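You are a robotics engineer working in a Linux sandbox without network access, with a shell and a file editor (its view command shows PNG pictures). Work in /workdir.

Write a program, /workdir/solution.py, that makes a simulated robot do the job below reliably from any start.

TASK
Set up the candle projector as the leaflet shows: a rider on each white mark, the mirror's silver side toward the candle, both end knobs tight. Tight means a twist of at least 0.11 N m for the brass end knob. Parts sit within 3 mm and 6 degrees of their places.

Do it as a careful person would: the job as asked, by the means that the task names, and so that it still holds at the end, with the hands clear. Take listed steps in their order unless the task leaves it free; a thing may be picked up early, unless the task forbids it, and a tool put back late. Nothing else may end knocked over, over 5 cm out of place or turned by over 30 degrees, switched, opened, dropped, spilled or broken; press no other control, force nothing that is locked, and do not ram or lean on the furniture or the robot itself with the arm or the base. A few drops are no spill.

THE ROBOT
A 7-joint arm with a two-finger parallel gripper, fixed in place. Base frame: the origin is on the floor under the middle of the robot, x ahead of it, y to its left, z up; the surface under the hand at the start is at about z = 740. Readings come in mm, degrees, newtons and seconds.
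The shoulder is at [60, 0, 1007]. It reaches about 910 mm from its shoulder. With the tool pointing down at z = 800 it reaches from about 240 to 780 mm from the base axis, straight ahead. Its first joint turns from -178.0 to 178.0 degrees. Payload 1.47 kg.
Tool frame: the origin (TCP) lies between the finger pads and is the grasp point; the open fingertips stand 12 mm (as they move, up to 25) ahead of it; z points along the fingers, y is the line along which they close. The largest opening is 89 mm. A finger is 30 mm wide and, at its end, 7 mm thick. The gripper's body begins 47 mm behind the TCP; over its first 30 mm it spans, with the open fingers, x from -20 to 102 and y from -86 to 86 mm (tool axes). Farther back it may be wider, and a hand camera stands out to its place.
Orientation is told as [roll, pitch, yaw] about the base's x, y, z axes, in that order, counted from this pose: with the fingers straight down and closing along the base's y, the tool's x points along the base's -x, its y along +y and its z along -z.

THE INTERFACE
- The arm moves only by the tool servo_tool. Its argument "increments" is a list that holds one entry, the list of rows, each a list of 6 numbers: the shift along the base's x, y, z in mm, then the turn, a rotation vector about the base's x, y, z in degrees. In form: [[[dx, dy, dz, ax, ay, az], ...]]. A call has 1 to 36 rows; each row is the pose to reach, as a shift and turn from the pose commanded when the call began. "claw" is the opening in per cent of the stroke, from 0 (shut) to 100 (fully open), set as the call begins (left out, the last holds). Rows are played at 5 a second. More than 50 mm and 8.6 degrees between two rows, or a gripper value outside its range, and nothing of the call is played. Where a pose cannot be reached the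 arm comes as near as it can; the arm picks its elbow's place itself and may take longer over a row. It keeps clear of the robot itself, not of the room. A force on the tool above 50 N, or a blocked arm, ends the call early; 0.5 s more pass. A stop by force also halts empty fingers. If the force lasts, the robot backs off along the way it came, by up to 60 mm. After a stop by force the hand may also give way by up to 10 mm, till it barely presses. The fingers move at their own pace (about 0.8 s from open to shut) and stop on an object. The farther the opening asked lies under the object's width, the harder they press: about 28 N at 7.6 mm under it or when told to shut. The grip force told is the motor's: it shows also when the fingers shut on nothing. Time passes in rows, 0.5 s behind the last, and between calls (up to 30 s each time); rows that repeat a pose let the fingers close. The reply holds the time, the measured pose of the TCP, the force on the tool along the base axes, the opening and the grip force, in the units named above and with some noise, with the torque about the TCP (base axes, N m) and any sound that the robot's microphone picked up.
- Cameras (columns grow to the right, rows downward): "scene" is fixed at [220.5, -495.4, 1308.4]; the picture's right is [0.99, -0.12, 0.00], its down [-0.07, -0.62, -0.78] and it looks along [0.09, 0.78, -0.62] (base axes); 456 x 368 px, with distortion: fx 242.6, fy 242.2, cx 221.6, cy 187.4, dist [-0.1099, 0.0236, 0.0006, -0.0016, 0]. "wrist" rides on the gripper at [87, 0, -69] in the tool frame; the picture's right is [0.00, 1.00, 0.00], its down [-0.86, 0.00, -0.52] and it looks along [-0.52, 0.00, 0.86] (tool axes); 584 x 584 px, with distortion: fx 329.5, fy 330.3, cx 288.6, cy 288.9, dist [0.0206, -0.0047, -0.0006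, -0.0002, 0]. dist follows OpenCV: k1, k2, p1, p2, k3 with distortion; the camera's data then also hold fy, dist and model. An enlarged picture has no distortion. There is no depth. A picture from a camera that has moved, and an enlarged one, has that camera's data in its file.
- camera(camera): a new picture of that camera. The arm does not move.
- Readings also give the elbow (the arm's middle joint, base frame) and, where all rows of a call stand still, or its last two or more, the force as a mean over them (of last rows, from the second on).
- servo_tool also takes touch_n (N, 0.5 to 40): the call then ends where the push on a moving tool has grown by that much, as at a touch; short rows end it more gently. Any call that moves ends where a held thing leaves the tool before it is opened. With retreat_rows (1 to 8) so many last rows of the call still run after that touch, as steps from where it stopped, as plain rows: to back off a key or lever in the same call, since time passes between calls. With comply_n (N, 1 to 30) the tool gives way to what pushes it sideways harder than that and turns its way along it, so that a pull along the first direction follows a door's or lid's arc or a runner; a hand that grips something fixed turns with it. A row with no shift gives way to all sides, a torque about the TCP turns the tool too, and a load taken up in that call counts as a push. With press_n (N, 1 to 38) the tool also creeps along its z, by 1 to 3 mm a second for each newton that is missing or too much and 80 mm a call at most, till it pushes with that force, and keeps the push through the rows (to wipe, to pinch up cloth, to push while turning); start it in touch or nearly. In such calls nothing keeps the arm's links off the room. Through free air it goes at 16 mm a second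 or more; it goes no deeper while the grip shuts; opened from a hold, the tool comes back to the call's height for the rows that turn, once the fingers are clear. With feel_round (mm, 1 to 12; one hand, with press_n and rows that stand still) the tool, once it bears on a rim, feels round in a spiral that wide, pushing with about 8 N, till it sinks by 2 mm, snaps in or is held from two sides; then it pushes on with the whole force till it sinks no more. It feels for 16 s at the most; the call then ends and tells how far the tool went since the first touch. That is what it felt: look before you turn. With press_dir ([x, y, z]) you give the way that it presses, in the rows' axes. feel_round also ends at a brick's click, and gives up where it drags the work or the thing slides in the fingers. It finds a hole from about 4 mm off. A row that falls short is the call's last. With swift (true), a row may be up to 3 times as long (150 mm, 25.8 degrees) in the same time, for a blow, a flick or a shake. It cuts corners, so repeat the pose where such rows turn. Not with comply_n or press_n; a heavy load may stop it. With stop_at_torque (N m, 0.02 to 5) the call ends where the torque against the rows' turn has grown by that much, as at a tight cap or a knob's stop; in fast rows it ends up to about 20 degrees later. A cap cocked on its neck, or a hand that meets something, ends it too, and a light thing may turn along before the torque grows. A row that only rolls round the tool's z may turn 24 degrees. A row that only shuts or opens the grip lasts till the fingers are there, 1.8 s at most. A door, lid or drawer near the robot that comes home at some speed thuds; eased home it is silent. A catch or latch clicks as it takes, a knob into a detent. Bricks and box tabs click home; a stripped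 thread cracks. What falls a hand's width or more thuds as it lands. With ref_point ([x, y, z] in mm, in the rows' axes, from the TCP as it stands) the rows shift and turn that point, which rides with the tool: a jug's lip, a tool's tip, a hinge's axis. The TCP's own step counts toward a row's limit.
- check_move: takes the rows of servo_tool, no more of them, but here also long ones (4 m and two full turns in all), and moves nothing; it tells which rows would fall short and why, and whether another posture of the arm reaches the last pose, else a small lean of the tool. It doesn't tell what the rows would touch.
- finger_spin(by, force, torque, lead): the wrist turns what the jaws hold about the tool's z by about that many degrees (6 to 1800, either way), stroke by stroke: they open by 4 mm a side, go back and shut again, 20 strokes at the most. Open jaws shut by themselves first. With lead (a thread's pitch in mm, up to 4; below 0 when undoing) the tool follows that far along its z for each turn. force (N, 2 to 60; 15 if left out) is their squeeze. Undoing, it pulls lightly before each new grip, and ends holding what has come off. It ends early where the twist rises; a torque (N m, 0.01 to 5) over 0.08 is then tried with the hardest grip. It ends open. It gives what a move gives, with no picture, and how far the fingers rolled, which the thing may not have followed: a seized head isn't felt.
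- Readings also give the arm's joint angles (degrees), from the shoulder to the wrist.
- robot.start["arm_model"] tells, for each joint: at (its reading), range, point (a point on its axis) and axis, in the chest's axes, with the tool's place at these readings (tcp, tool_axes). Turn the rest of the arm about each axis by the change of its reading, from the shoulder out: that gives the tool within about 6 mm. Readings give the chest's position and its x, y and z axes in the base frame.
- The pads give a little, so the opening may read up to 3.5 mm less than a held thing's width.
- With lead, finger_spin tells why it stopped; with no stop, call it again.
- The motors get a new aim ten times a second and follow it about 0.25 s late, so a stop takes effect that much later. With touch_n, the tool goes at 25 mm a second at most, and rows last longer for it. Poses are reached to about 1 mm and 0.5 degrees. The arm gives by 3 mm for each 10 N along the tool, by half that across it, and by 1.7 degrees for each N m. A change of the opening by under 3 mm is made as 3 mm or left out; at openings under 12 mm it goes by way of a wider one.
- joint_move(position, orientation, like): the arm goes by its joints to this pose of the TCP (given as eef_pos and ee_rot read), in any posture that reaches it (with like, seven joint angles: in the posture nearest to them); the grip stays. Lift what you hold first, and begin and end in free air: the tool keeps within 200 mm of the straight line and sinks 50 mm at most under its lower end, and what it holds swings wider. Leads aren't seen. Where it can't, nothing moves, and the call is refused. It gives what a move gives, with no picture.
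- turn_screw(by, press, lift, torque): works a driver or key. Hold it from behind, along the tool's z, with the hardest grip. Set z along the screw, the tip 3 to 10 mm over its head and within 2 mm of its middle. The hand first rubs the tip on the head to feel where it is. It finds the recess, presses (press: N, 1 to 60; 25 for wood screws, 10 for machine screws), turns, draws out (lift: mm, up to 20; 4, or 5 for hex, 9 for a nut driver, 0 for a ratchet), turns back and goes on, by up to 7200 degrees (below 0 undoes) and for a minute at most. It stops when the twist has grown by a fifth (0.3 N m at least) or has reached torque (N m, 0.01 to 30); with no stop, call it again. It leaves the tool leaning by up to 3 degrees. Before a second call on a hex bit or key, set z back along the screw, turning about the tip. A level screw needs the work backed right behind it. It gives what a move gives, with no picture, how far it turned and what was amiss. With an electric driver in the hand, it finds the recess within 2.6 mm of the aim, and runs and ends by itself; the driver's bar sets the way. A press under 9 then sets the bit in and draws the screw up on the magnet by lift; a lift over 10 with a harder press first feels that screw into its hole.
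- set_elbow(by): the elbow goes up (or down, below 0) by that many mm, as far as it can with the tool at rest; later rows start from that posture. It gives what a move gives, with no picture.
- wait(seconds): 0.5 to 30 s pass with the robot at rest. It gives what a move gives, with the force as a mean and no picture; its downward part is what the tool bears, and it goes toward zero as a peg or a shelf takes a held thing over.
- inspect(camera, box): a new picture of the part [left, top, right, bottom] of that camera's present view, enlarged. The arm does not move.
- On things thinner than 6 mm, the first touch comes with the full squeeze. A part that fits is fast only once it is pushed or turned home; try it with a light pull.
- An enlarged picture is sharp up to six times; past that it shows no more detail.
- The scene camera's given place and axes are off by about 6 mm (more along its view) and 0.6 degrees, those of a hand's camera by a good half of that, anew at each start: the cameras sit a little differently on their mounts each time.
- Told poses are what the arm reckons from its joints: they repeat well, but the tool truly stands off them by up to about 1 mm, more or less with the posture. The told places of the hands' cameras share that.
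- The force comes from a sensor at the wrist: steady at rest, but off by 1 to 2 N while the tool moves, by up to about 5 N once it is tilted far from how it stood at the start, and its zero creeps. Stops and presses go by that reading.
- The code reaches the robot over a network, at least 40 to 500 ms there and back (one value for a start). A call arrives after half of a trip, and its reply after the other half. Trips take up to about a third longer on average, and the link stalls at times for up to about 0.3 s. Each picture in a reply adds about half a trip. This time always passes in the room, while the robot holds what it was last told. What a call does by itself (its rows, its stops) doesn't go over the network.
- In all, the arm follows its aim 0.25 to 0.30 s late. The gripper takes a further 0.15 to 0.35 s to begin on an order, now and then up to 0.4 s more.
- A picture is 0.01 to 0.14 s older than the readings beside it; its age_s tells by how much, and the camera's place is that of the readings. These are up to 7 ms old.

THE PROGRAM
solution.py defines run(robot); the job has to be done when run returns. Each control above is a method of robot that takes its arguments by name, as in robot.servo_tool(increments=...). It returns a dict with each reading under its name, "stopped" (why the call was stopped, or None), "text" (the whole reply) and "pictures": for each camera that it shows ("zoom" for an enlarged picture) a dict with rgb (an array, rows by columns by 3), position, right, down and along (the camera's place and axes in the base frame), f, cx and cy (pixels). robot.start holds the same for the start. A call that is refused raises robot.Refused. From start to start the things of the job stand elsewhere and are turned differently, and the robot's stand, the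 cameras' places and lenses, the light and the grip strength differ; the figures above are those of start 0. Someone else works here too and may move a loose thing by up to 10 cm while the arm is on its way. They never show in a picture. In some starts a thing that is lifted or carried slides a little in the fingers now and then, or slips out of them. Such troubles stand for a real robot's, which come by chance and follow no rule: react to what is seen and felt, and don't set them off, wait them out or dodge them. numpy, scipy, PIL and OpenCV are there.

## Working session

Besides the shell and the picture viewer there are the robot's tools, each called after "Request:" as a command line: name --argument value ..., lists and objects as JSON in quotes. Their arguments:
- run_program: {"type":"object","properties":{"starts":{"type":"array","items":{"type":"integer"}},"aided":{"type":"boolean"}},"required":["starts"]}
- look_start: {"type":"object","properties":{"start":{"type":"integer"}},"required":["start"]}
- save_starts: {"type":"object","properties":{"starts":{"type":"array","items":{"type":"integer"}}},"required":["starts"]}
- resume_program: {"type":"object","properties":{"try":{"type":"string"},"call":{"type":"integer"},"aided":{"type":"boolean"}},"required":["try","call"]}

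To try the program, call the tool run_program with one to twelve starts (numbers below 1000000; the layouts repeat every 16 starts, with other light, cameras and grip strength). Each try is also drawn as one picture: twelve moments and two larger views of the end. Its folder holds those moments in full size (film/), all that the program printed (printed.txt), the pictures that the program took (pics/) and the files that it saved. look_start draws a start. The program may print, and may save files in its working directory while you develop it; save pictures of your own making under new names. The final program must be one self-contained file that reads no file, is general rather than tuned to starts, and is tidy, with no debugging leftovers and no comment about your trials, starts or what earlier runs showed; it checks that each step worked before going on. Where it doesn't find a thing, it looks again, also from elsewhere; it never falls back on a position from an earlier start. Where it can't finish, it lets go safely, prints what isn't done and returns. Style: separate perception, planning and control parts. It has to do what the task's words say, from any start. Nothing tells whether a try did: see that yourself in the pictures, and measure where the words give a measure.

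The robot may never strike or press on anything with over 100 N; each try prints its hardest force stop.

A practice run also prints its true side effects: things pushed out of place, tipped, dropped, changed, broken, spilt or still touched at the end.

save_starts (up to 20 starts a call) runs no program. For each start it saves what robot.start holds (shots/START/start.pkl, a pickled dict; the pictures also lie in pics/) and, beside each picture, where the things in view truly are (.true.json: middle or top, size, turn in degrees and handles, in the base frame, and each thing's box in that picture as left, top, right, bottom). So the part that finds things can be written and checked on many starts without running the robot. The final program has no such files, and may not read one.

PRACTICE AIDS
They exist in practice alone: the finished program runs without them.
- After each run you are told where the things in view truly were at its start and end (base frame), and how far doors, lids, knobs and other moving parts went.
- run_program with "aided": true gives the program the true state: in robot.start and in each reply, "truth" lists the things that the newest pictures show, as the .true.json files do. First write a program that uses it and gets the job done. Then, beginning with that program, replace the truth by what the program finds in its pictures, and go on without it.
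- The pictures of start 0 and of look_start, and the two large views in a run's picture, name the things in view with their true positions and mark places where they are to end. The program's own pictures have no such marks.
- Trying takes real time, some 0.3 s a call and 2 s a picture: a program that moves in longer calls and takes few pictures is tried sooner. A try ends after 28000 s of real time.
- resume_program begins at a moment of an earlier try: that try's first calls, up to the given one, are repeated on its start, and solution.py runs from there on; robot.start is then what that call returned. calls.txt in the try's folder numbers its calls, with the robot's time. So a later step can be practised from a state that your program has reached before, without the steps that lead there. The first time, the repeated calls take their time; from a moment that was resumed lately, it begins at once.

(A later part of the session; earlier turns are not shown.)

```bash
cd /workdir && cat src/f_job.py
```

```text
# ======================================================================================
# The job
# ======================================================================================

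class Survey:
    """Finds the rail, the trays and the parts, and finds again what is lost."""

    def __init__(self, robot, hand, scene):
        self.robot, self.hand, self.scene = robot, hand, scene

    @property
    def outward(self):
        return bearing(self.scene.bench[:3, 0])

    def glimpses(self):
        """Views in which to look for the rail: the fixed camera's first, then the hand's from all round."""
        picture = self.robot.start['pictures']['scene']
        yield View(picture, camera_pose(picture))
        ahead = bearing(self.hand.arm.pose[:3, 3])
        for side in ahead + np.array([0, -25, 25, -50, 50]):
            yield self.hand.look(rot(Z * side) @ (620, 0, self.scene.table), 440, side + 180, 0)
            picture = self.robot.camera(camera='scene')['pictures']['scene']
            yield View(picture, camera_pose(picture))

    def find_rail(self):
        """Gives a view of the whole rail from above."""
        scene = self.scene
        for glimpse in self.glimpses():
            scene.rail = spot_rail(glimpse, scene.table)
            for side in (0, 180) if scene.rail is not None else ():
                view = self.hand.look(apply(scene.rail, RAIL_TOP * Z), 330, self.outward + side, 20)
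                rail = spot_rail(view, scene.table, scene.rail[:3, 3], 300)
                if rail is not None:
                    scene.rail = rail
                    return view
            scene.rail = None
        raise Trouble('the rail is not to be seen')

    def sweep(self, heading=None):
        return [self.hand.look(apply(self.scene.bench, (depth, along, TRAY_TOP)), 300, heading)
                for depth, way in ((-90, 1), (-270, -1)) for along in steps(450, 225) * way]

    def explore(self):
        """Calibrates the hand's camera on the rail's marks, and maps the bench."""
        scene, wide, close = self.scene, [self.find_rail()], []
        nearest = apply(scene.rail, (np.clip(apply(inv(scene.rail), scene.shoulder)[0], -100, 100), 0, RAIL_TOP))
        for side, tilt in ((90, 30), (90, 0), (90, -20), (-90, -20), (-90, 0), (-90, 30)):
            close.append(self.hand.look(nearest, 220, self.outward + side, tilt))
            scene.mount, scene.rail, _ = calibrate(wide + close, scene.mount, scene.rail, 14 if len(close) < 5 else 4)
        for heading in (None, self.outward + 90, self.outward - 90):
            wide += self.sweep(heading)
            scene.mount, scene.rail, support = calibrate(wide + close, scene.mount, scene.rail, 3)
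            scene.table, scene.white = scene.rail[2, 3], white_of(wide + close, scene.rail)
            for view in wide:
                view.white = scene.white
            scene.trays = spot_trays(wide, scene)
            report('calibration', support)
            if len(scene.trays) == len(TRAYS):
                break
        if not scene.trays:
            raise Trouble('the trays are not to be seen')
        search = Search(scene, wide)
        for kind, count in KIT.items():
            parts = [Part(kind) for _ in range(count)]
            scene.parts += parts
            search.find(parts, islice(search.resting(kind, kind.rests[:2 if kind in (HOLDER, CANDLE) else 1], scene.region()), count + 12))

    def circle(self, point, distance):
        """Views of a place on the bench from above and slantwise from four sides."""
        spot = np.array([*point[:2], self.scene.table + TRAY_TOP])
        return [self.hand.look(spot, distance, self.outward + side, tilt)
                for side, tilt in ((90, 16), (50, -15), (140, -15), (-140, -15), (-50, -15))]

    def pick_out(self, part, views, region, tries):
        """Gives the part its likeliest pose in the region, if any; tells whether that is beyond doubt."""
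        search, kind, part.pose = Search(self.scene, views), part.kind, None
        sure = search.find([part], chain(islice(search.resting(kind, kind.rests, region), tries),
                                         islice(search.askew(kind, region), tries)))
        part.sure = part.pose is not None
        note_seek(self, part, views, sure)
        return sure

    def seek(self, part):
        """Looks for a lost part: round its trace, then all over the bench, and at last closely at what may be it."""
        scene, trace = self.scene, part.trace
        if trace is not None and self.pick_out(part, self.circle(trace, 280), scene.region(trace, 150), 4):
            return
        for everywhere in (False, True):
            if everywhere and part.pose is None:
                self.pick_out(part, self.sweep(self.outward + 90), scene.region(), 8)
            if part.pose is not None:
                self.pick_out(part, self.circle(part.middle, 220), scene.region(part.middle, 40), 2)
            if part.pose is not None:
                return
        part.trace = None

    def check_rail(self):
        """Measures the rail anew at both of its ends."""
        scene = self.scene
        recover_rail(scene, self.hand.look(apply(scene.rail, RAIL_TOP * Z), 330, self.outward, 20))
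        for x in (-STUD_X, STUD_X):
            self.hand.face(apply(scene.rail, (x, 0, RAIL_TOP)), 200, self.outward + 180, 0)
            locate_rail(scene, self.hand.camera.close(apply(scene.rail, grid((x - 30, x + 30), (-55, 55), (0,)))))

    def check_column(self, seats):
        """Measures the parts of seats that stand on one another; gives the support for each.
        The camera is set a little toward the black foot, so that it has the mirror's silver side before it."""
        scene, supports = self.scene, np.zeros(len(seats))
        boxes = sum((seat.kind.shape.bulk.at(seat.part.pose) for seat in seats), Boxes())
        across = apply(scene.bench, -X) - scene.bench[:3, 3]
        for slant, tilt in ((0.8, -10), (-0.8, -10), (0.3, 10)):
            self.hand.face(boxes.corners().mean(0), 200, bearing(across + slant * scene.rail[:3, 0]), tilt)
            view = self.hand.camera.close(boxes.corners(), 25)
            locate_rail(scene, view)
            for k in np.nonzero(supports < 0.75)[0]:
                slack = (0.3, 0.3, 3, 1, 1, 4) if seats[k].thread else (3, 3, 1, 1, 1, 4)
                supports[k] = max(supports[k], locate_resting(scene, seats[k].part, view, slack, max(supports[k], 0.5)))
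            if supports.min() >= 0.75:
                break
        return supports


class Job:
    """Fills the leaflet's seats in their order, and goes back to any whose part does not sit right."""
    TABLE = 740.0
    PATIENCE = 12

    def __init__(self, robot):
        arm, kinematics = Arm(robot), Kinematics(robot.start)
        mount = inv(arm.pose) @ camera_pose(robot.start['pictures']['wrist'])
        self.scene = Scene(self.TABLE, mount, kinematics.shoulder)
        self.planner = Planner(kinematics, self.scene)
        self.hand = Hand(arm, Camera(robot, arm, self.scene), self.planner, self.scene)
        self.survey = Survey(robot, self.hand, self.scene)
        self.seats = seats_of_leaflet()

    def column(self, seat):
        """The filled seats that stand on the same place of the rail as this one, from the bottom up."""
        return [other for other in self.seats if other.filled and other.base is seat.base]

    def choose(self, seat):
        """The next part to move for the seat's sake, and the way to move it."""
        scene = self.scene
        goal, loose = scene.goal(seat), [p for p in scene.parts if p.kind is seat.kind and not p.fitted]
        for part in loose:
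            if part.pose is None and (part.trace is not None or all(p.pose is None for p in loose)):
                self.survey.seek(part)
        known = [part for part in loose if part.pose is not None]
        for part in sorted(known, key=lambda p: (len(p.shunned), p.pose[2, 2] > 0.9, norm(p.middle - goal[:3, 3]))):
            if other := scene.in_the_way(part, part.pose) or scene.in_the_way(part, goal):
                while upper := scene.in_the_way(other, other.pose):
                    other = upper
                return other, self.planner.clearing(other)
            if plan := self.planner.transfer(part, goal):
                return part, plan
        raise Trouble(f'no {seat.kind.name} can be {"taken" if known else "found"}')

    def fill(self, seat):
        part, plan = self.choose(seat)
        report('plan', part.kind.name, part.middle, 'tilt', angle_between((plan.source @ plan.grasp)[:3, 2], -Z), 'w', plan.width, 'stopover' if plan.stopover is not None else '')
        self.hand.take(part, plan)
        if plan.stopover is not None:
            return self.hand.set_down(plan.stopover)
        self.hand.insert(seat)
        seat.part, part.fitted = part, True
        support = self.hand.examine(part, (3, 3, 1, 1, 1, 4))
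        if support < 0.75:
            support = self.survey.check_column([seat])[0]
        self.judge(seat, support, 1.3 if seat.kind is RIDER else 2.4)

    def screw(self, seat):
        knob, seated = seat.part, self.scene.goal(seat)
        self.hand.tighten(knob, *self.planner.twisting(knob, seated), max(self.scene.misfit(seat)[0][2], 0))
        knob.pose, seat.tight = seated, True
        self.review(seat)

    def judge(self, seat, support, tolerance):
        """Empties the seat, and those above it, if its part is gone or does not sit right."""
        shift, turn = self.scene.misfit(seat)
        height = shift[2] - seat.thread * (not seat.tight)
        report('placed', seat.name, support, shift, turn)
        if support >= 0.5 and norm(shift[:2]) < tolerance and abs(height) < 2.5 and norm(turn) < 5:
            return
        if seat.tight:
            seat.tight = False
            raise Trouble(f'{seat.name} is not down on the rail')
        if support < 0.5:
            seat.part.lose(seat.part.middle)
        column = self.column(seat)
        for upper in column[column.index(seat):]:
            upper.part.fitted, upper.part = False, None
        raise Trouble(f'{seat.name} does not sit right')

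    def review(self, seat):
        column = self.column(seat)
        for filled, support in zip(column, self.survey.check_column(column) if column else ()):
            self.judge(filled, support, 2.5)

    def next_seat(self):
        return next((seat for seat in self.seats if not seat.done and seat.attempts < self.PATIENCE
                     and (seat.under is None or seat.under.done)), None)

    def attempt(self, seat):
        seat.attempts += 1
        if self.hand.load:
            self.hand.set_down()
        if seat.attempts % 3 == 0:
            self.survey.check_rail()
            self.review(seat)
        if not seat.filled:
            self.fill(seat)
        if seat.filled and seat.thread:
            self.screw(seat)

    def assemble(self):
        while seat := self.next_seat():
            report('==', seat.name)
            attempted(self.attempt, seat)
            dump_scene(self, f'scene{_N[0]}.pkl')

    def inspect(self):
        """Goes over the whole rail once more."""
        if self.hand.load:
            attempted(self.hand.set_down)
        attempted(self.survey.check_rail)
        for seat in self.seats:
            if seat.under is None and not self.hand.load:
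                attempted(self.review, seat)

    def perform(self):
        self.survey.explore()
        dump_scene(self, f'scene{_N[0]}.pkl'); report('survey', [p.kind.name for p in self.scene.parts if p.pose is None], untwist(self.scene.rail))
        while self.next_seat():
            self.assemble()
            self.inspect()

    def withdraw(self):
        """Leaves the hand empty, open and well above the trays."""
        if self.hand.load:
            self.hand.set_down()
        if self.scene.rail is not None:
            self.hand.face(apply(self.scene.bench, -170 * X), 330)


def attempted(step, *arguments):
    try:
        step(*arguments)
    except Trouble as trouble:
        report('TROUBLE', trouble)


def run(robot):
    job = Job(robot)
    attempted(job.perform)
    attempted(job.withdraw)
    left = [seat.name for seat in job.seats if not seat.done]
    print('Not done: ' + ', '.join(left) + '.' if left else 'The projector is set up.')
```

```bash
cd /workdir && cat src/e_control.py
```

```text
# ======================================================================================
# Control
# ======================================================================================

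class Arm:
    """Moves the arm and the fingers, and keeps their last readings. aim is the pose last commanded."""
    MOST_ROWS = 36

    def __init__(self, robot):
        self.robot = robot
        self.note(robot.start)
        self.aim = self.pose

    def note(self, reply):
        R = Rotation.from_euler('xyz', reply['ee_rot'], degrees=True).as_matrix()
        self.pose = pose(reply['eef_pos'], R @ TOOL_DOWN)
        self.joints = np.array(reply['joint angles'])
        self.opening = reply['grip_width']
        self.force = np.array(reply.get('mean force', reply['wrist_force']))
        self.torque = np.array(reply['wrist_torque'])
        self.stopped = bool(reply['stopped']) or 'out of reach' in reply['text']

    def rest(self, seconds=0.5):
        self.note(self.robot.wait(seconds=seconds))

    def play(self, poses, opening=None, **options):
        """Runs through the poses; tells whether it got to the last one without being stopped."""
        if opening is not None:
            options['claw'] = float(np.clip(100 * opening / HAND_STROKE, 0, 100))
        for first in range(0, len(poses), self.MOST_ROWS):
            chunk = np.array(poses[first:first + self.MOST_ROWS])
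            try:
                self.note(self.robot.servo_tool(increments=[difference(self.aim, chunk).tolist()], **options))
            except self.robot.Refused as refusal:
                raise Trouble('a move was refused') from refusal
            self.aim = self.pose if self.stopped else chunk[-1]
            if self.stopped:
                return False
        return True

    def move(self, target, step=40.0, **options):
        return self.play(line(self.aim, target, step), **options)

    def settle(self, target, **options):
        """A slow move through free air that makes up for an aim that has crept off the true pose."""
        for _ in range(3):
            if not self.move(target, 8, **options):
                return False
            miss = difference(self.pose, target)
            report('      settle', miss) if norm(miss[:3]) > .8 or norm(miss[3:]) > .6 else 0
            if norm(miss[:3]) < 0.8 and norm(miss[3:]) < 0.8:
                break
            self.aim = self.pose
        return True

    def grip(self, opening):
        self.play([self.aim] * 2, opening)

    def take_posture(self, target, joints):
        angles = Rotation.from_matrix(target[:3, :3] @ TOOL_DOWN).as_euler('xyz', degrees=True)
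        try:
            self.note(self.robot.joint_move(position=target[:3, 3].tolist(), orientation=angles.tolist(),
                                            like=np.asarray(joints).tolist()))
        except self.robot.Refused:
            return False
        self.aim = self.pose if self.stopped else target
        return not self.stopped

    def twist_about(self, point):
        """The torque on the tool about the upright axis through the point, in N m."""
        return self.torque[2] + np.cross(self.pose[:3, 3] - point, self.force)[2] / 1000


class Camera:
    """Takes pictures with the hand's camera."""

    def __init__(self, robot, arm, scene):
        self.robot, self.arm, self.scene = robot, arm, scene

    def view(self, picture):
        return View(picture, self.arm.pose @ self.scene.mount, self.arm.pose, self.arm.opening, self.scene.white)

    def wide(self):
        self.arm.rest()
        return self.view(self.robot.camera(camera='wrist')['pictures']['wrist'])

    def close(self, points, margin=10.0):
        """An enlarged picture of the points."""
        self.arm.rest()
        whole = self.view(self.robot.start['pictures']['wrist'])
        pixels = np.clip(whole.project(points), 0, whole.size)
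        low, high = pixels.min(0), pixels.max(0)
        half = np.clip((high - low).max() / 2 + margin * whole.focus[0] / norm(points - whole.eye).mean(),
                       50, whole.size.min() / 2)
        middle = np.clip((low + high) / 2, half, whole.size - half)
        box = [int(edge) for edge in (*middle - half, *middle + half)]
        return self.view(self.robot.inspect(camera='wrist', box=box)['pictures']['zoom'])


@dataclass
class Load:
    """A part in the hand, its pose in the tool's frame, and its width between the fingers."""
    part: Part
    held: np.ndarray
    width: float

    @property
    def bulk(self):
        return self.part.kind.shape.bulk.at(self.held)


class Hand:
    """What the hand can do: look, take, carry, insert, set down and tighten. A step that fails raises Trouble."""
    PECKS = ((0, 0), (0, 0), (1, 0), (-1, 0), (0, 1), (0, -1), (2, 0), (-2, 0), (1.2, 1.2), (-1.2, -1.2),
             (1.2, -1.2), (-1.2, 1.2))
    TIGHT = 0.17

    def __init__(self, arm, camera, planner, scene):
        self.arm, self.camera, self.planner, self.scene = arm, camera, planner, scene
        self.load = None

    def travel(self, goal, opening=HAND_STROKE):
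        """Takes the empty hand to the goal, feeling its way wherever it is below the ceiling."""
        arm, body = self.arm, hand_boxes(HAND_STROKE)
        above = raised(body, goal, self.scene.ceiling(goal[:3, 3]))
        leap = self.planner.leap(arm.aim, arm.joints, above, body)
        if leap and abs(leap[2] - arm.joints).max() > 12:
            if norm(difference(arm.aim, leap[0])) < 1 or arm.move(leap[0]):
                arm.take_posture(leap[1], leap[2])
        if not arm.play(self.planner.route(arm.aim, arm.joints, above, body), opening):
            raise Trouble('the arm did not get where it was sent')
        if above[2, 3] > goal[2, 3] + 1 and not arm.move(goal, 5, touch_n=6):
            raise Trouble('the hand met something on its way down')

    def face(self, point, distance, heading=None, tilt=16.0):
        self.travel(self.planner.vantage(self.arm.joints, point, distance, heading, tilt))

    def look(self, *vantage):
        self.face(*vantage)
        return self.camera.wide()

    def examine(self, part, *slack):
        view = self.camera.close(part.kind.shape.bulk.at(part.pose).corners())
        return locate_resting(self.scene, part, view, *slack)

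    def approach(self, part, plan):
        """Brings the open fingers round the part, after a close look at it."""
        arm, part.pose = self.arm, plan.source
        part.shunned.append(part.pose @ plan.grasp)
        self.travel(backed_off(part.pose @ plan.grasp), plan.width + FINGER_ROOM)
        support = self.examine(part)
        sure, part.sure = part.sure, False
        if support < (0.5 if sure else 0.75):
            part.lose(part.middle)
            raise Trouble(f'the {part.kind.name} is not where it was')
        if norm(difference(plan.source, part.pose)[3:]) > 45:
            raise Trouble(f'the {part.kind.name} lies the other way round')
        tool = part.pose @ plan.grasp
        if not (arm.settle(backed_off(tool, 30), touch_n=4) and arm.move(tool, 3, touch_n=3)):
            arm.move(backed_off(tool), 10)
            raise Trouble(f'the fingers met something near the {part.kind.name}')
        part.shunned.pop()

    def take(self, part, plan):
        arm = self.arm
        self.approach(part, plan)
        arm.grip(0)
        if not self.spans(plan.width):
            part.shunned.append(arm.aim)
            part.lose(part.middle)
            self.let_go(plan.width)
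            raise Trouble(f'the fingers did not close on the {part.kind.name}')
        held = inv(plan.grasp)
        held[:3, 3] = (inv(arm.pose) @ part.pose)[:3, 3] * (1, 0, 1) + held[:3, 3] * Y
        self.load, tool, source = Load(part, held, plan.width), arm.aim, part.pose
        part.lose(part.middle)
        lifted = arm.move(shifted(tool, 30 * Z), 5, touch_n=10)
        if not lifted:
            arm.rest(1.0)
            self.check()
            arm.move(tool, 5, touch_n=3)
            self.release(source)
            part.shunned.append(tool)
            raise Trouble(f'the {part.kind.name} is caught on something')
        self.gauge(self.camera.close(self.load.bulk.at(arm.pose).corners()), spin=part.kind is CUP)

    def spans(self, width):
        return -4.5 < self.arm.opening - width < 2.5

    def check(self, arrived=True):
        """Makes sure that the part is still in the hand and that the last move came to its end."""
        part = self.load.part
        part.trace = apply(self.arm.pose @ self.load.held, part.kind.shape.middle)
        if not arrived:
            self.arm.rest(1.0)
        if not self.spans(self.load.width):
            self.load = None
            raise Trouble(f'the {part.kind.name} slipped out of the fingers')
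        if not arrived:
            raise Trouble(f'the arm was stopped while it held the {part.kind.name}')

    def gauge(self, view, spin=False):
        self.check()
        held, support = locate_held(self.load.part.kind, self.load.held, view, spin)
        if support > 0.45:
            self.load.held = held

    def carry(self, goal):
        """Carries the part to a pose; goal is the part's."""
        arm, tool = self.arm, goal @ inv(self.load.held)
        self.check(arm.play(self.planner.route(arm.aim, arm.joints, tool, hand_boxes(self.load.width) + self.load.bulk)))

    def align(self, seat):
        """Measures the part in the hand and the seat below it in one picture."""
        scene, arm, load = self.scene, self.arm, self.load
        around = apply(scene.goal(seat), grid((-30, 30), (-30, 30), (seat.depth,)))
        view = self.camera.close(np.vstack([load.bulk.at(arm.pose).corners(), around]), 6)
        self.gauge(view)
        carried = load.bulk.at(arm.pose)
        if seat.under is None:
            return locate_rail(scene, view, carried)
        under = seat.under.part
        blockers = scene.solids(under).near(under.middle, 200) + carried
        T, support = fit(under.kind.shape, under.pose, [view], (2, 2, 0.4, 0.5, 0.5, 2), 2.5, blockers)
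        if support > 0.5:
            under.pose = T
        return support

    def insert(self, seat):
        """Lowers the part into its seat, trying round about where it comes to stand on the rim."""
        scene, arm, load = self.scene, self.arm, self.load
        cost, goal = self.planner.leaving(load.part, load.held, load.width, scene.goal(seat))
        if np.isinf(cost):
            raise Trouble(f'the {seat.kind.name} cannot be set in as it is held')
        variant = inv(scene.goal(seat)) @ goal

        def tool_at(height, aside=np.zeros(3)):
            return shifted(scene.goal(seat) @ variant, height * Z + aside) @ inv(load.held)

        self.carry(shifted(goal, (seat.depth + 25) * Z))
        if self.align(seat) < 0.5:
            raise Trouble(f'the place for the {seat.kind.name} is not where it was')
        sight = bearing((tool_at(0) @ scene.mount)[:3, 3] - goal[:3, 3])
        for peck in self.PECKS:
            aside = rot(Z * sight) @ (*peck, 0)
            self.check(arm.settle(tool_at(seat.depth + 6)))
            self.align(seat)
            self.check(arm.settle(tool_at(seat.depth + 3, aside)))
            for push, share in ((4, 0.2), (8, 0.5)):
                arm.move(tool_at(seat.thread - 8, aside), 1.5, touch_n=push)
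                self.check()
                proud = arm.pose[2, 3] - tool_at(seat.thread)[2, 3]
                report('insert', seat.name, peck, push, proud, difference(arm.pose, tool_at(proud + seat.thread)), arm.force)
                if proud < share * (seat.depth - seat.thread):
                    return self.release(shifted(scene.goal(seat) @ variant, seat.thread * Z))
                if proud + seat.thread > seat.depth - 1:
                    break
            self.check(arm.move(shifted(arm.aim, (seat.depth + 4 - proud - seat.thread) * Z), 4))
        raise Trouble(f'the {seat.kind.name} does not go in')

    def set_down(self, rest=None):
        """Leaves the part in the given resting pose if it can, else as the planner sees fit."""
        arm, load = self.arm, self.load
        cost, rest = (np.inf, None) if rest is None else self.planner.leaving(load.part, load.held, load.width, rest)
        if np.isinf(cost):
            rest = self.planner.parking(load.part, load.held, load.width)
        self.carry(shifted(rest, 25 * Z))
        self.gauge(self.camera.close(load.bulk.at(arm.pose).corners()))
        if arm.settle(shifted(rest, 6 * Z) @ inv(load.held), touch_n=4):
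            arm.move(shifted(rest, -8 * Z) @ inv(load.held), 1.5, touch_n=3)
        self.check()
        self.release(rest)

    def release(self, T):
        load, self.load = self.load, None
        load.part.pose = T
        self.let_go(load.width)

    def let_go(self, width):
        self.arm.grip(width + FINGER_ROOM)
        self.arm.move(backed_off(self.arm.aim), 10)

    def tighten(self, knob, plan, swing, travel):
        """Screws a knob down by up to so many mm, stroke by stroke, until it takes a firm twist."""
        self.approach(knob, plan)
        arm, axis, middle, total = self.arm, knob.middle, self.arm.aim, 0.0

        def at(angle, press=0.0):
            return shifted(turned_about(middle, axis, Z * angle), -(min(total / 360, travel) + press) * Z)

        def angle():
            return difference(middle, arm.aim)[5]

        try:
            while total < 360 * (travel + 2.5):
                back = [at(a) for a in np.linspace(angle(), swing, int(swing / 7.5) + 1)[1:]]
                if not arm.play([arm.aim] * 4 + back + back[-1:] * 2, plan.width + FINGER_ROOM, swift=True):
                    raise Trouble('the hand was stopped on its way round the knob')
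                slack = arm.twist_about(axis)
                stroke = [at(a, 0.7) for a in steps(swing, 7.5)[-2::-1]]
                firm = not arm.play([arm.aim] * 5 + stroke, 0, stop_at_torque=0.12)
                if not self.spans(plan.width):
                    raise Trouble('the fingers did not close on the knob')
                twists = [arm.twist_about(axis) - slack]
                while firm and angle() > -swing and (len(twists) < 4 or max(twists[-3:]) > 0.05):
                    arm.play([at(angle() - 3)] * 3)
                    twists.append(arm.twist_about(axis) - slack)
                    if twists[-1] > self.TIGHT:
                        report('tight', total + swing - angle(), np.round(twists, 2))
                        return
                total += max(swing - angle(), 10)
                report('   stroke', total, np.round(twists, 2), arm.force, arm.joints.round()) if firm or total % 450 < 90 else 0
            raise Trouble('the knob does not get tight')
        finally:
            self.let_go(plan.width)
```

```bash
cd /workdir && cat src/c_perception.py
```

```text
# ======================================================================================
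# Perception
# ======================================================================================

def camera_pose(picture):
    axes = np.array([picture['right'], picture['down'], picture['along']]).T
    return pose(picture['position'], rot(rot_vector(axes)))


def sample(image, pixels):
    """Reads the image at a table of pixel positions; outside the image it gives 0."""
    return cv2.remap(image, np.ascontiguousarray(pixels, np.float32), None, cv2.INTER_LINEAR)


def blurred(image, width):
    return cv2.GaussianBlur(image.astype(np.float32), (0, 0), width)


def way_of(directions):
    """Which of the eight edge maps belongs to each direction in a picture."""
    return np.rint(bearing(directions) / 22.5).astype(int) % 8


@dataclass
class Match:
    """Model edge points, and how far along their normals the nearest edges in the pictures lie."""
    points: np.ndarray
    normals: np.ndarray
    gaps: np.ndarray
    strengths: np.ndarray
    errors: np.ndarray

    @staticmethod
    def joined(matches):
        return Match(*[np.concatenate(column) for column in zip(*[vars(m).values() for m in matches])])

    def slopes(self, frame):
        """How the gaps close under a shift and turn of the points in the given frame."""
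        R = frame[:3, :3]
        return np.hstack([self.normals @ R, np.radians(np.cross(self.points - frame[:3, 3], self.normals)) @ R])

    def support(self):
        """The share of the points that lie on an edge."""
        return float(np.sum(self.strengths * (abs(self.gaps) < 1.3 * self.errors)) / max(len(self.gaps), 20))


class View:
    """A picture, the place of its camera, and the hand that may stand in front of it."""

    def __init__(self, picture, place, tool=None, opening=0.0, white=None):
        self.rgb, self.place, self.tool, self.white, self.paints = picture['rgb'], place, tool, white, {}
        self.focus = np.array([picture['f'], picture.get('fy', picture['f'])])
        self.centre = np.array([picture['cx'], picture['cy']])
        self.distortion = np.array(picture.get('dist', np.zeros(5)))
        self.size = np.array(self.rgb.shape[1::-1])
        self.hand = Boxes() if tool is None else (finger_boxes(opening) + PALM).at(tool)

    @property
    def eye(self):
        return self.place[:3, 3]

    @cached_property
    def smooth(self):
        return blurred(self.rgb, 0.9)

    @cached_property
    def gradients(self):
        return [cv2.Scharr(self.smooth, cv2.CV_32F, *way) / 32 for way in ((1, 0), (0, 1))]

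    @cached_property
    def grain(self):
        """The size of a gradient that is mere noise."""
        return max(float(np.percentile(np.hypot(*[norm(g[::4, ::4]) for g in self.gradients]), 35)), 0.35)

    @cached_property
    def edge_maps(self):
        """For each of eight directions, how near each pixel is to a sharp edge that runs that way."""
        maps = []
        for angle in np.radians(np.arange(8) * 22.5):
            c, s, (gx, gy) = np.float32(np.cos(angle)), np.float32(np.sin(angle)), self.gradients
            rise = norm(c * gy - s * gx)
            clean = np.minimum(rise - 1.5 * norm(c * gx + s * gy) - self.grain, 2 * (rise - blurred(rise, 2.5)))
            maps.append(blurred(cv2.dilate(np.clip(clean / (2 * self.grain + 2), 0, 1), np.ones((3, 3))), 1.0))
        return np.array(maps)

    def painted(self, paint):
        """How far each pixel has the paint's colour."""
        if paint not in self.paints:
            self.paints[paint] = paint.share(cv2.cvtColor(self.smooth / np.float32(self.white), cv2.COLOR_RGB2HSV))
        return self.paints[paint]

    def blobs(self, paint, radius, unknown, edges):
        """Bright where a thing of this colour and about this many pixels in radius has edges in the unknown area."""
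        colour = self.painted(paint) * unknown
        outline = cv2.dilate(colour, np.ones((5, 5))) * unknown * edges.max(0)
        return blurred(colour, 0.3 * radius) * blurred(outline, 0.55 * radius) * (1 - 0.8 * blurred(colour, radius))

    def strange_edges(self, scene):
        """The edge maps, dimmed on the leaflet and along the edges of all known things."""
        strange = self.free * self.clear_of(scene.backdrop(60, 120))
        for shape, T, blockers in scene.things():
            points, tangents, _, _ = self.contour(shape, T, blockers)
            ends = self.project(points[:, None] + tangents[:, None] * np.array([[-0.6], [0.6]]) * shape.spacing)
            cv2.polylines(strange, np.rint(ends).astype(np.int32), False, 0, 5)
        return self.edge_maps * np.float32(0.2 + 0.8 * strange)

    def clear_of(self, boxes):
        mask = np.ones(self.rgb.shape[:2], np.uint8)
        for corners in boxes.corners().reshape(-1, 8, 3):
            if ((corners - self.eye) @ self.place[:3, 2]).min() > 5:
                cv2.fillConvexPoly(mask, cv2.convexHull(np.rint(self.project(corners)).astype(np.int32)), 0)
        return cv2.erode(mask, np.ones((7, 7)))

    @cached_property
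    def free(self):
        return self.clear_of(self.hand)

    def project(self, points):
        local = (points - self.eye) @ self.place[:3, :3]
        x, y = np.moveaxis(local[..., :2] / np.maximum(local[..., 2:], 1e-3), -1, 0)
        k1, k2, p1, p2, k3 = self.distortion
        r = np.minimum(x * x + y * y, 2.5)
        gain = 1 + r * (k1 + r * (k2 + r * k3))
        x, y = np.clip(x, -9, 9), np.clip(y, -9, 9)
        bent = np.stack([x * gain + 2 * p1 * x * y + p2 * (r + 2 * x * x),
                         y * gain + 2 * p2 * x * y + p1 * (r + 2 * y * y)], axis=-1)
        return bent * self.focus + self.centre

    def frames(self, points, margin=4.0):
        pixels = self.project(points)
        return ((pixels > margin) & (pixels < self.size - 1 - margin)).all(-1)

    def covers(self, points, margin=4.0):
        """Which of these points, all well beyond the hand, are in the picture."""
        seen = self.frames(points, margin)
        columns, rows = self.project(points[seen]).astype(int).T
        seen[seen] = self.free[rows, columns]
        return seen

    def sees(self, points, blockers=Boxes()):
        seen = self.frames(points)
        seen[seen] = ~(self.hand.hide(self.eye, points[seen], 0.5) | blockers.hide(self.eye, points[seen], -0.5))
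        return seen

    def contour(self, shape, T, blockers=Boxes(), stride=1):
        points, tangents, shades, outward = shape.contour(apply(inv(T), self.eye), stride)
        points, R = apply(T, points), T[:3, :3]
        seen = self.sees(points, blockers)
        return points[seen], tangents[seen] @ R.T, shades[seen], outward[seen] @ R.T

    def match(self, shape, T, reach, blockers=Boxes()):
        """Looks for edges within reach of the shape's contour."""
        points, tangents, shades, _ = self.contour(shape, T, blockers)
        if not len(points):
            return Match(points, points, shades, shades, shades)
        normals = unit(np.cross(self.eye - points, tangents))
        pixels = self.project(points)
        along = unit(self.project(points + 0.1 * tangents) - pixels)
        across = along[:, ::-1] * (1, -1)
        scale = np.sum((self.project(points + 0.1 * normals) - pixels) * across, 1) / 0.1
        span = max(reach * np.median(scale), 2.0)
        offsets = steps(span + 1.5, 0.5)
        spots = pixels[:, None] + offsets[:, None] * across[:, None]
        gx, gy = [sum(sample(g, spots + k * along[:, None]) for k in (-1.5, 0, 1.5)) / 3 for g in self.gradients]
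        rise, stray = [gx * d[:, None, :1] + gy * d[:, None, 1:] for d in (across, along)]
        height = norm(rise)
        clean = np.maximum(height - norm(stray) - self.grain, 0) * (rise.sum(2) * shades[:, None] >= 0)
        peaks = (height[:, 1:-1] >= height[:, :-2]) & (height[:, 1:-1] >= height[:, 2:])
        merit = peaks * np.sqrt(clean[:, 1:-1]) * np.exp(-1.2 * (offsets[1:-1] / span) ** 2)
        n, k = np.arange(len(points)), merit.argmax(1) + 1
        before, top, after = height[n, k - 1], height[n, k], height[n, k + 1]
        offset = offsets[k] + 0.25 * np.clip((before - after) / np.minimum(before - 2 * top + after, -1e-6), -1, 1)
        strengths = np.minimum(clean[n, k] / (2.5 * self.grain), 1) * (merit[n, k - 1] > 0)
        return Match(points, normals, offset / scale, strengths, 0.3 + 0.6 / scale)

    def likeness(self, kind, T, blockers, shifts=np.zeros((1, 2)), stride=1):
        """For each level shift of the pose, how well the edges, the colour inside and the colour outside agree."""
        points, tangents, _, outward = self.contour(kind.shape, T, blockers, stride)
        faces, normals, painted = kind.shape.surface(apply(inv(T), self.eye), stride ** 2)
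        faces = apply(T, faces)
        seen = self.sees(faces, blockers) & (normals @ T[2, :3] > (0.6 if kind.paint.mirrors else -1))
        groups = [points, faces[seen & painted], np.vstack([(points + 3 * outward)[outward.any(1)], faces[seen & ~painted]])]
        if min(map(len, groups)) < 3:
            return None
        here, *moved = self.project(np.vstack(groups) + np.array([0 * X, X, Y])[:, None])
        pixels = np.clip(np.rint(here + np.tensordot(shifts, moved - here, 1)).astype(int), 0, self.size - 1)
        on, inside, outside = np.split(pixels @ (1, self.size[0]), np.cumsum([len(g) for g in groups[:2]]), axis=1)
        ways = way_of(self.project(points + tangents) - here[:len(points)])
        colour = self.painted(kind.paint).ravel()
        return np.array([self.edge_maps.reshape(8, -1)[ways, on].mean(1),
                         colour[inside].mean(1), 1 - colour[outside].mean(1)]).T

    def rough_likeness(self, kind, poses, edge_maps):
        """A quick score for each of many poses, which leaves aside what may be hidden."""
        edges, faces = kind.shape.edges[::len(kind.shape.edges) // 80 + 1], kind.shape.faces[:60]
        back, origins = np.swapaxes(poses[:, :3, :3], 1, 2), poses[:, None, :3, 3]
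        sight = unit(((self.eye - origins) @ poses[:, :3, :3])[:, 0] - kind.shape.middle)
        shown = np.maximum(sight @ edges[:, 6:9].T, sight @ edges[:, 9:12].T) > 0.15
        facing = np.maximum(sight @ faces[:, 3:6].T, 0) * faces[:, 6]
        here, ahead, skin = [self.project(points @ back + origins)
                             for points in (edges[:, :3], edges[:, :3] + edges[:, 3:6], faces[:, :3])]
        columns, rows = np.moveaxis(np.clip(np.rint(here).astype(int), 0, self.size - 1), -1, 0)
        on_edges = np.sum(edge_maps[way_of(ahead - here), rows, columns] * shown, 1) / (shown.sum(1) + 3)
        colour = np.sum(sample(self.painted(kind.paint), skin) * facing, 1) / (facing.sum(1) + 0.01)
        return on_edges * (0.15 + 0.85 * colour)

    def plan(self, image, xs, ys, height):
        """The image laid out on a level plane, rows along x, and where the plane is in view."""
        points = np.stack(np.broadcast_arrays(xs[:, None], ys, height), axis=-1)
        return sample(image, self.project(points)), self.covers(points)


def robust_step(slopes, match, reach, state, slack):
    """The change of state that closes most gaps, held back by a prior of the given width."""
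    step = np.zeros(len(state))
    for _ in range(4):
        misses = (match.gaps - slopes @ step) / np.maximum(match.errors, reach / 2)
        weights = match.strengths / match.errors ** 2 / (1 + 2 * misses ** 2) ** 2 / 4
        information = slopes.T @ (slopes * weights[:, None]) + np.diag(1 / slack ** 2)
        step = np.linalg.solve(information, slopes.T @ (weights * match.gaps) - state / slack ** 2)
    return step


def narrowing(reach):
    return np.append(np.geomspace(reach, 0.8, 5), 0.8)


def fit(shape, T, views, slack, reach=3.0, blockers=Boxes(), axes=np.eye(3)):
    """Refines a pose on the edges in the views; slack is how far it may shift and turn along the axes."""
    frame, state = pose(apply(T, shape.middle), axes), np.zeros(6)
    for span in narrowing(reach):
        now = frame @ twist(state) @ inv(frame) @ T
        match = Match.joined([view.match(shape, now, span, blockers) for view in views])
        step = robust_step(match.slopes(frame), match, span, state, np.array(slack, float))
        state = state + step
    return frame @ twist(state) @ inv(frame) @ T, match.support()


def best_fit(shape, starts, views, slack, reach, blockers=Boxes(), axes=np.eye(3), enough=0.9):
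    """Fits from one start after the other, until one fit has enough support."""
    best = fit(shape, starts[0], views, slack, 1.0, blockers, axes)
    for T in starts:
        if best[1] > enough:
            break
        result = fit(shape, T, views, slack, reach, blockers, axes)
        if result[1] > best[1] + 0.01:
            best = result
    return best


def locate_resting(scene, part, view, slack=(4, 4, 0.7, 1, 1, 8), least=0.5):
    """Corrects the pose of a part on the bench or on the rail; gives how well the picture bears it out."""
    kind, blockers = part.kind, scene.solids(part).near(part.middle, 200)
    starts = [turned_about(shifted(part.pose, (x, y, 0)), part.middle, Z * yaw)
              for x, y, yaw in ((0, 0, 0), (4, 0, 0), (-4, 0, 0), (0, 4, 0), (0, -4, 0), (0, 0, 10), (0, 0, -10))]
    T, support = best_fit(kind.shape, starts, [view], slack, 3.0, blockers)
    fits = [(T, support)] + [fit(kind.shape, T @ twin, [view], slack, 3.0, blockers) for twin in kind.twins]
    merits = np.array([merit([view.likeness(kind, T, blockers)], support) for T, support in fits])
    T, support = fits[merits.argmax() if merits.max() > merits[0] + 0.15 else 0]
    if support > least:
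        part.pose = T
    return support


def locate_rail(scene, view, blockers=Boxes()):
    """Corrects the rail's pose; gives how well the picture bears it out."""
    rail, support = fit(RAIL, scene.rail, [view], (2, 2, 0.4, 0.1, 0.05, 0.3), 2.5,
                        scene.part_boxes() + blockers, scene.rail[:3, :3])
    if support > 0.5:
        scene.move_rail(rail)
    return support


def recover_rail(scene, view):
    """Finds a rail that has been pushed aside, in a picture of all of it."""
    spotted = spot_rail(view, scene.table, scene.rail[:3, 3], 400)
    nudges = sorted(grid(steps(16, 8), steps(16, 8), steps(4, 2)), key=norm)
    starts = ([] if spotted is None else [spotted]) + [scene.rail @ twist((x, y, 0, 0, 0, yaw)) for x, y, yaw in nudges]
    rail, support = best_fit(RAIL, starts, [view], (8, 8, 0.3, 0.1, 0.05, 2), 6.0, scene.part_boxes(), enough=0.8)
    if support > 0.5:
        scene.move_rail(rail)


def locate_held(kind, held, view, spin=False):
    """A part's pose in the hand, where it may have slid or swung between the pads, and the support for that.
    With spin, its turn about its own axis is not known yet."""
    T, across = view.tool @ held, view.tool[:3, 1]
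    axes = np.column_stack([unit(np.cross(across, T[:3, 2])), across, T[:3, 2]])
    pads, down = apply(view.tool, 12 * Z), unit(across * across[2] - Z)
    slack = (2.5, 0.5, 2.5, 0.5, 4, 8 if spin else 0.5)
    if spin:
        starts = T @ turned(np.outer(np.arange(0, kind.symmetry, 15), Z))
        T, _ = best_fit(kind.shape, starts, [view], slack, 2.0, axes=axes, enough=1)
    slips = sorted(grid(np.arange(0, 25, 4), steps(24, 8)), key=lambda slip: slip[0] + abs(slip[1]))
    starts = [shifted(turned_about(T, pads, swing * across), slide * down) for slide, swing in slips]
    T, support = best_fit(kind.shape, starts, [view], slack, 2.5, axes=axes)
    return inv(view.tool) @ T, support


def calibrate(views, mount, rail, reach):
    """Fits the hand camera's mount and the rail's pose together to the rail's marks in several views."""
    frame, state = pose(apply(rail, MARKS.middle)), np.zeros(12)
    slack = np.array([6, 6, 6, 1, 1, 1, 20, 20, 2 if len(views) < 3 else 10, 0.2, 0.2, 3])
    for span in narrowing(reach):
        now = frame @ twist(state[6:]) @ inv(frame) @ rail
        matches = [view.match(MARKS, now, span) for view in views]
        slopes = np.vstack([np.hstack([-m.slopes(view.place), m.slopes(frame)]) for view, m in zip(views, matches)])
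        match = Match.joined(matches)
        state = state + robust_step(slopes, match, span, state, slack)
        for view in views:
            view.place = view.tool @ mount @ twist(state[:6])
    return mount @ twist(state[:6]), frame @ twist(state[6:]) @ inv(frame) @ rail, match.support()


def spot_rail(view, table, around=np.zeros(3), reach=900.0, cell=4.0):
    """Finds the row of six white marks on a dark beam; the red foot tells which way it lies."""
    xs, ys = around[0] + steps(reach, cell), around[1] + steps(reach, cell)
    colours, seen = view.plan(view.smooth, xs, ys, table + RAIL_TOP)
    border, rows = int(230 / cell), []
    layers = [(np.pad(np.where(seen, cv2.blur(np.log(light + 10), (3, 3)), np.float32('nan')), border,
                      constant_values=np.nan), grid(places, (-10, 10)))
              for light, places in ((colours.min(2), MARKS_X), (colours.max(2), MARKS_X[1:] - 36))]
    for yaw in np.arange(0, 180, 1.5):
        R = rot(Z * yaw)
        marks, gaps = [np.array([layer[i:i + len(xs), j:j + len(ys)] for i, j in
                                 np.rint(spots @ R[:2, :2].T / cell).astype(int) + border]) for layer, spots in layers]
        score = np.nan_to_num(marks.min(0) - gaps.max(0) + 0.3 * (marks.mean(0) - gaps.mean(0)))
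        i, j = np.unravel_index(score.argmax(), score.shape)
        if score[i, j] > 0.3:
            rows.append((score[i, j], pose((xs[i], ys[j], table), R)))
    foot = grid(steps(8, 8) - STUD_X, (-46, -38, 38, 46), (14,))
    for _, rail in apart(rows, 40):
        rail, _ = fit(MARKS, rail, [view], (20, 20, 0.1, 0.1, 0.1, 4), reach=10)
        for T in (rail, rail @ turned(Z * 180)):
            red, green, _ = sample(view.smooth, view.project(apply(T, foot))[None])[0].T
            if np.mean(red > 1.6 * green + 10) > 0.2:
                return T
    return None


def white_of(views, rail):
    marks = apply(rail, grid(MARKS_X, (-8, 8), (RAIL_TOP,)))
    seen = [(view, marks[view.sees(marks)]) for view in views]
    return np.median(np.vstack([sample(v.smooth, v.project(spots)[None])[0] for v, spots in seen if len(spots)]), axis=0)


def spot_trays(views, scene, cell=4.0):
    """Fits the two wooden trays' rectangles to the wood-coloured ground."""
    reach = steps(720, cell)
    middle = apply(scene.bench, -170 * X)
    plans = [view.plan(view.painted(WOOD), middle[0] + reach, middle[1] + reach, scene.table + TRAY_TOP) for view in views]
    wood = np.max([share * seen for share, seen in plans], axis=0)
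    centre, options = (len(reach) - 1) / 2, []
    for shape in TRAYS:
        size = np.rint(2 * shape.boxes.halves[0, 1::-1] / cell).astype(int) // 2 * 2 + 1
        tops = []
        for yaw in np.arange(0, 180, 1.5):
            level = cv2.warpAffine(wood, cv2.getRotationMatrix2D((centre, centre), -yaw, 1), wood.shape)
            inner, outer = [cv2.boxFilter(level, -1, tuple(size + rim), normalize=False) for rim in (0, 6)]
            score = (2.5 * inner - 1.5 * outer) / size.prod()
            for i, j in np.argwhere((score > 0.45) & (score == cv2.dilate(score, np.ones((41, 41))))):
                R = rot(Z * yaw)
                tops.append((score[i, j], pose([*middle[:2], scene.table] + R @ [reach[i], reach[j], 0], R)))
        for _, T in apart(tops, 150)[:2]:
            T, support = fit(shape, T, views, (10, 10, 0.3, 0.1, 0.1, 3), reach=12)
            options.append((support, T, shape))
    return [(shape, T) for _, T, shape in apart(options, 150)[:2]]


def apart(options, distance):
    """Options (score, pose, ...) from the best down, less those that lie near a better one."""
    kept = []
    for option in sorted(options, key=lambda o: -o[0]):
        if all(norm(option[1][:3, 3] - other[1][:3, 3]) > distance for other in kept):
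            kept.append(option)
    return kept


class Search:
    """Looks for parts in a set of views, by their colour and their edges.
    resting and askew yield options, each a score and a pose, from the likeliest place on."""
    SURE, LIKELY = 0.66, 0.4

    def __init__(self, scene, views):
        self.scene, self.views = scene, views

    def find(self, parts, options):
        """Gives poses to as many of these parts, all of one kind, as it can; tells whether all are beyond doubt."""
        kind, missing, doubtful = parts[0].kind, list(parts), []
        for score, T in options:
            if score > self.SURE and self.vacant(kind, T):
                missing.pop().pose = T
            else:
                doubtful.append((score, T))
            if not missing:
                return True
        for score, T in sorted(doubtful, key=lambda option: -option[0]):
            if missing and score > self.LIKELY and self.vacant(kind, T):
                missing.pop().pose = T
        return False

    def vacant(self, kind, T):
        return kind.shape.bulk.gaps(T[None], self.scene.part_boxes())[0] > -7

    def best_views(self, point, most):
        clear = [view for view in self.views if view.covers(point[None], 22)[0]]
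        return sorted(clear, key=lambda view: norm(view.eye - point))[:most]

    def agreement(self, images, spots):
        """How far the views' images agree that something is at each spot of a grid."""
        total, count = 0, 0
        for view, image in zip(self.views, images):
            seen = view.covers(spots.reshape(-1, 3), 12).reshape(spots.shape[:2])
            total, count = total + seen * np.log(sample(image, view.project(spots)) + 0.01), count + seen
        return np.float32(np.exp(total / np.maximum(count, 1)) * count / (count + 0.5))

    def confirm(self, kind, T, slack):
        """Refines a guess; gives its score and its pose."""
        middle = apply(T, kind.shape.middle)
        near, views = self.scene.solids().near(middle, 130), self.best_views(middle, 4)
        if not views:
            return 0.0, T
        T, _ = fit(kind.shape, T, views, slack, 3.0, near)
        return merit([view.likeness(kind, T, near) for view in views])[0], T

    def resting(self, kind, rests, region):
        """Options for a part that rests level on the table or on a tray."""
        scene, rail = self.scene, RAIL.bulk.at(self.scene.rail)
        stances = [(rest, shifted(kind.resting(rest), (scene.table + level) * Z), level > 0) for rest in rests
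                   for level in {0.0, TRAY_TOP, TRAY_TOP - kind.sunk * (rest == UPRIGHT)}]
        images = [view.blobs(kind.paint, kind.shape.radius, view.free * view.clear_of(scene.part_boxes() + rail),
                             view.edge_maps) for view in self.views]
        on_tray = scene.on_tray(region.reshape(-1, 3)).reshape(region.shape[:2])
        heights = {(max((apply(T, kind.shape.middle)[2] - scene.table) // 4 * 4 + 2, tray * (TRAY_TOP + 6)), tray)
                   for _, T, tray in stances}
        scores = np.max([self.agreement(images, region + height * Z) * (on_tray == tray) for height, tray in heights], 0)
        for _, seed in peaks(scores, region):
            taken = any(norm((p.middle - seed)[:2]) < 0.4 * p.kind.shape.radius + 5
                        for p in scene.parts if p.pose is not None)
            if not taken and not rail.hold([seed + 14 * Z], 6)[0]:
                yield best_of(self.confirm(kind, T, (3, 3, 0.7, 0.5, 0.5, 8)) for T in self.guesses(kind, stances, seed))

    def guesses(self, kind, stances, seed):
        """The best pose near the seed for each stance: a rest, its pose at the origin, and whether that is on a tray."""
        scene, found, place = self.scene, [], seed * (1, 1, 0)
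        shifts = grid(*[steps(0.3 * kind.shape.radius + 4, 2)] * 2)
        near, stride = scene.solids().near(seed, 100), 1 + (kind.shape.radius > 25)
        for rest, start, tray in stances:
            middle = apply(start, kind.shape.middle) + place
            spots = np.column_stack([middle[:2] + shifts, np.full(len(shifts), middle[2] + 5 * tray)])
            allowed = shifts[(scene.on_tray(spots) == tray) & ~near.hold(spots, 1.0)]
            views, best = self.best_views(middle, 3) if len(allowed) else [], (0, None)
            for yaw in kind.yaws(rest) if views else ():
                T = pose(place, rot(Z * yaw)) @ start
                scores = merit([view.likeness(kind, T, near, allowed, stride) for view in views])
                if scores.max() > best[0]:
                    best = (scores.max(), shifted(T, (*allowed[scores.argmax()], 0)))
            found.append(best)
        return [T for score, T in found if score > max(0.25, 0.75 * best_of(found)[0])]

    def askew(self, kind, region):
        """Options for a part that lies anyhow, on or against other things."""
        scene, radius, seeds = self.scene, kind.shape.radius, []
        solids, edges = scene.solids(), {view: view.strange_edges(scene) for view in self.views}
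        images = [view.blobs(kind.paint, radius, view.free, np.maximum(edges[view] - 0.2, 0)) for view in self.views]
        for height in np.arange(8, 125, 8):
            for score, seed in peaks(self.agreement(images, region + height * Z), region + height * Z):
                room = solids.distances(seed[None]).min()
                if 2 < room and min(room, height) < 0.7 * radius + 4 and not scene.backdrop().hold([seed])[0]:
                    seeds.append((score, pose(seed)))
        for _, seed in apart(seeds, radius + 10):
            options = [self.confirm(kind, T, (3, 3, 3, 5, 5, 5)) for T in self.tumble(kind, seed[:3, 3], edges)]
            yield best_of((score * self.bearable(kind, T[None], 4)[0], T) for score, T in options if self.vacant(kind, T))

    def bearable(self, kind, poses, play):
        """1 for poses that touch what lies round them, less for those that hang in the air or cut into it."""
        scene, bulk = self.scene, kind.shape.bulk
        gaps = np.minimum(bulk.gaps(poses, scene.solids().near(poses[0, :3, 3], 150)), lowest(bulk, poses) - scene.table)
        return np.clip(1 + (play - abs(gaps + 2)) / 15, 0.6, 1)

    def tumble(self, kind, seed, edges):
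        """Likely poses near the seed, bred from a swarm of random ones on ever sharper edge maps."""
        views, random, centring = self.best_views(seed, 4), np.random.default_rng(0), pose(-kind.shape.middle)
        swarm = pose(seed + random.normal(size=(24000, 3)) * (0.2 * kind.shape.radius + 2),
                     Rotation.random(24000, random_state=random).as_matrix())
        for blur, kept, brood in ((5, 500, 14), (3.5, 250, 20), (2.2, 120, 30), (1.3, 60, 50), (0.7, 14, 1)):
            scores = np.zeros(len(swarm))
            for view in views:
                maps = edges[view] + 0.1 * blur * (np.roll(edges[view], 1, 0) + np.roll(edges[view], -1, 0))
                scores += view.rough_likeness(kind, swarm @ centring, np.array([blurred(m, blur) for m in maps]))
            best = np.argsort(-scores)[:2500]
            best = best[np.argsort(-scores[best] * self.bearable(kind, swarm[best] @ centring, 2 * blur + 4))]
            cells = np.rint(untwist(swarm[best]) / (8, 8, 8, 20, 20, 20) / (0.4 + blur / 5))
            swarm = swarm[best[np.sort(np.unique(cells, axis=0, return_index=True)[1])[:kept]]]
            jolts = random.normal(size=(brood, len(swarm), 6)) * blur * (np.arange(brood) > 0)[:, None, None]
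            swarm = (swarm @ pose(0.6 * jolts[..., :3], rot(jolts[..., 3:] * 75 / kind.shape.radius))).reshape(-1, 4, 4)
        return swarm @ centring


def peaks(scores, spots):
    """The scores that stand out on a grid, with their spots, from the best down."""
    top = (scores > 0.015) & (scores == cv2.dilate(scores, np.ones((7, 7))))
    return sorted(zip(scores[top], spots[top]), key=lambda peak: -peak[0])


def best_of(options):
    return max(options, key=lambda option: option[0], default=(0.0, None))


def merit(likenesses, support=None):
    """One score, from 0 to 1, out of what several views tell. The support of a fit may stand in for the edges."""
    known = [marks for marks in likenesses if marks is not None]
    edges, inside, outside = np.mean(known, axis=0).T if known else np.zeros((3, 1))
    return (edges if support is None else support) * inside * (0.6 + 0.4 * outside)
```

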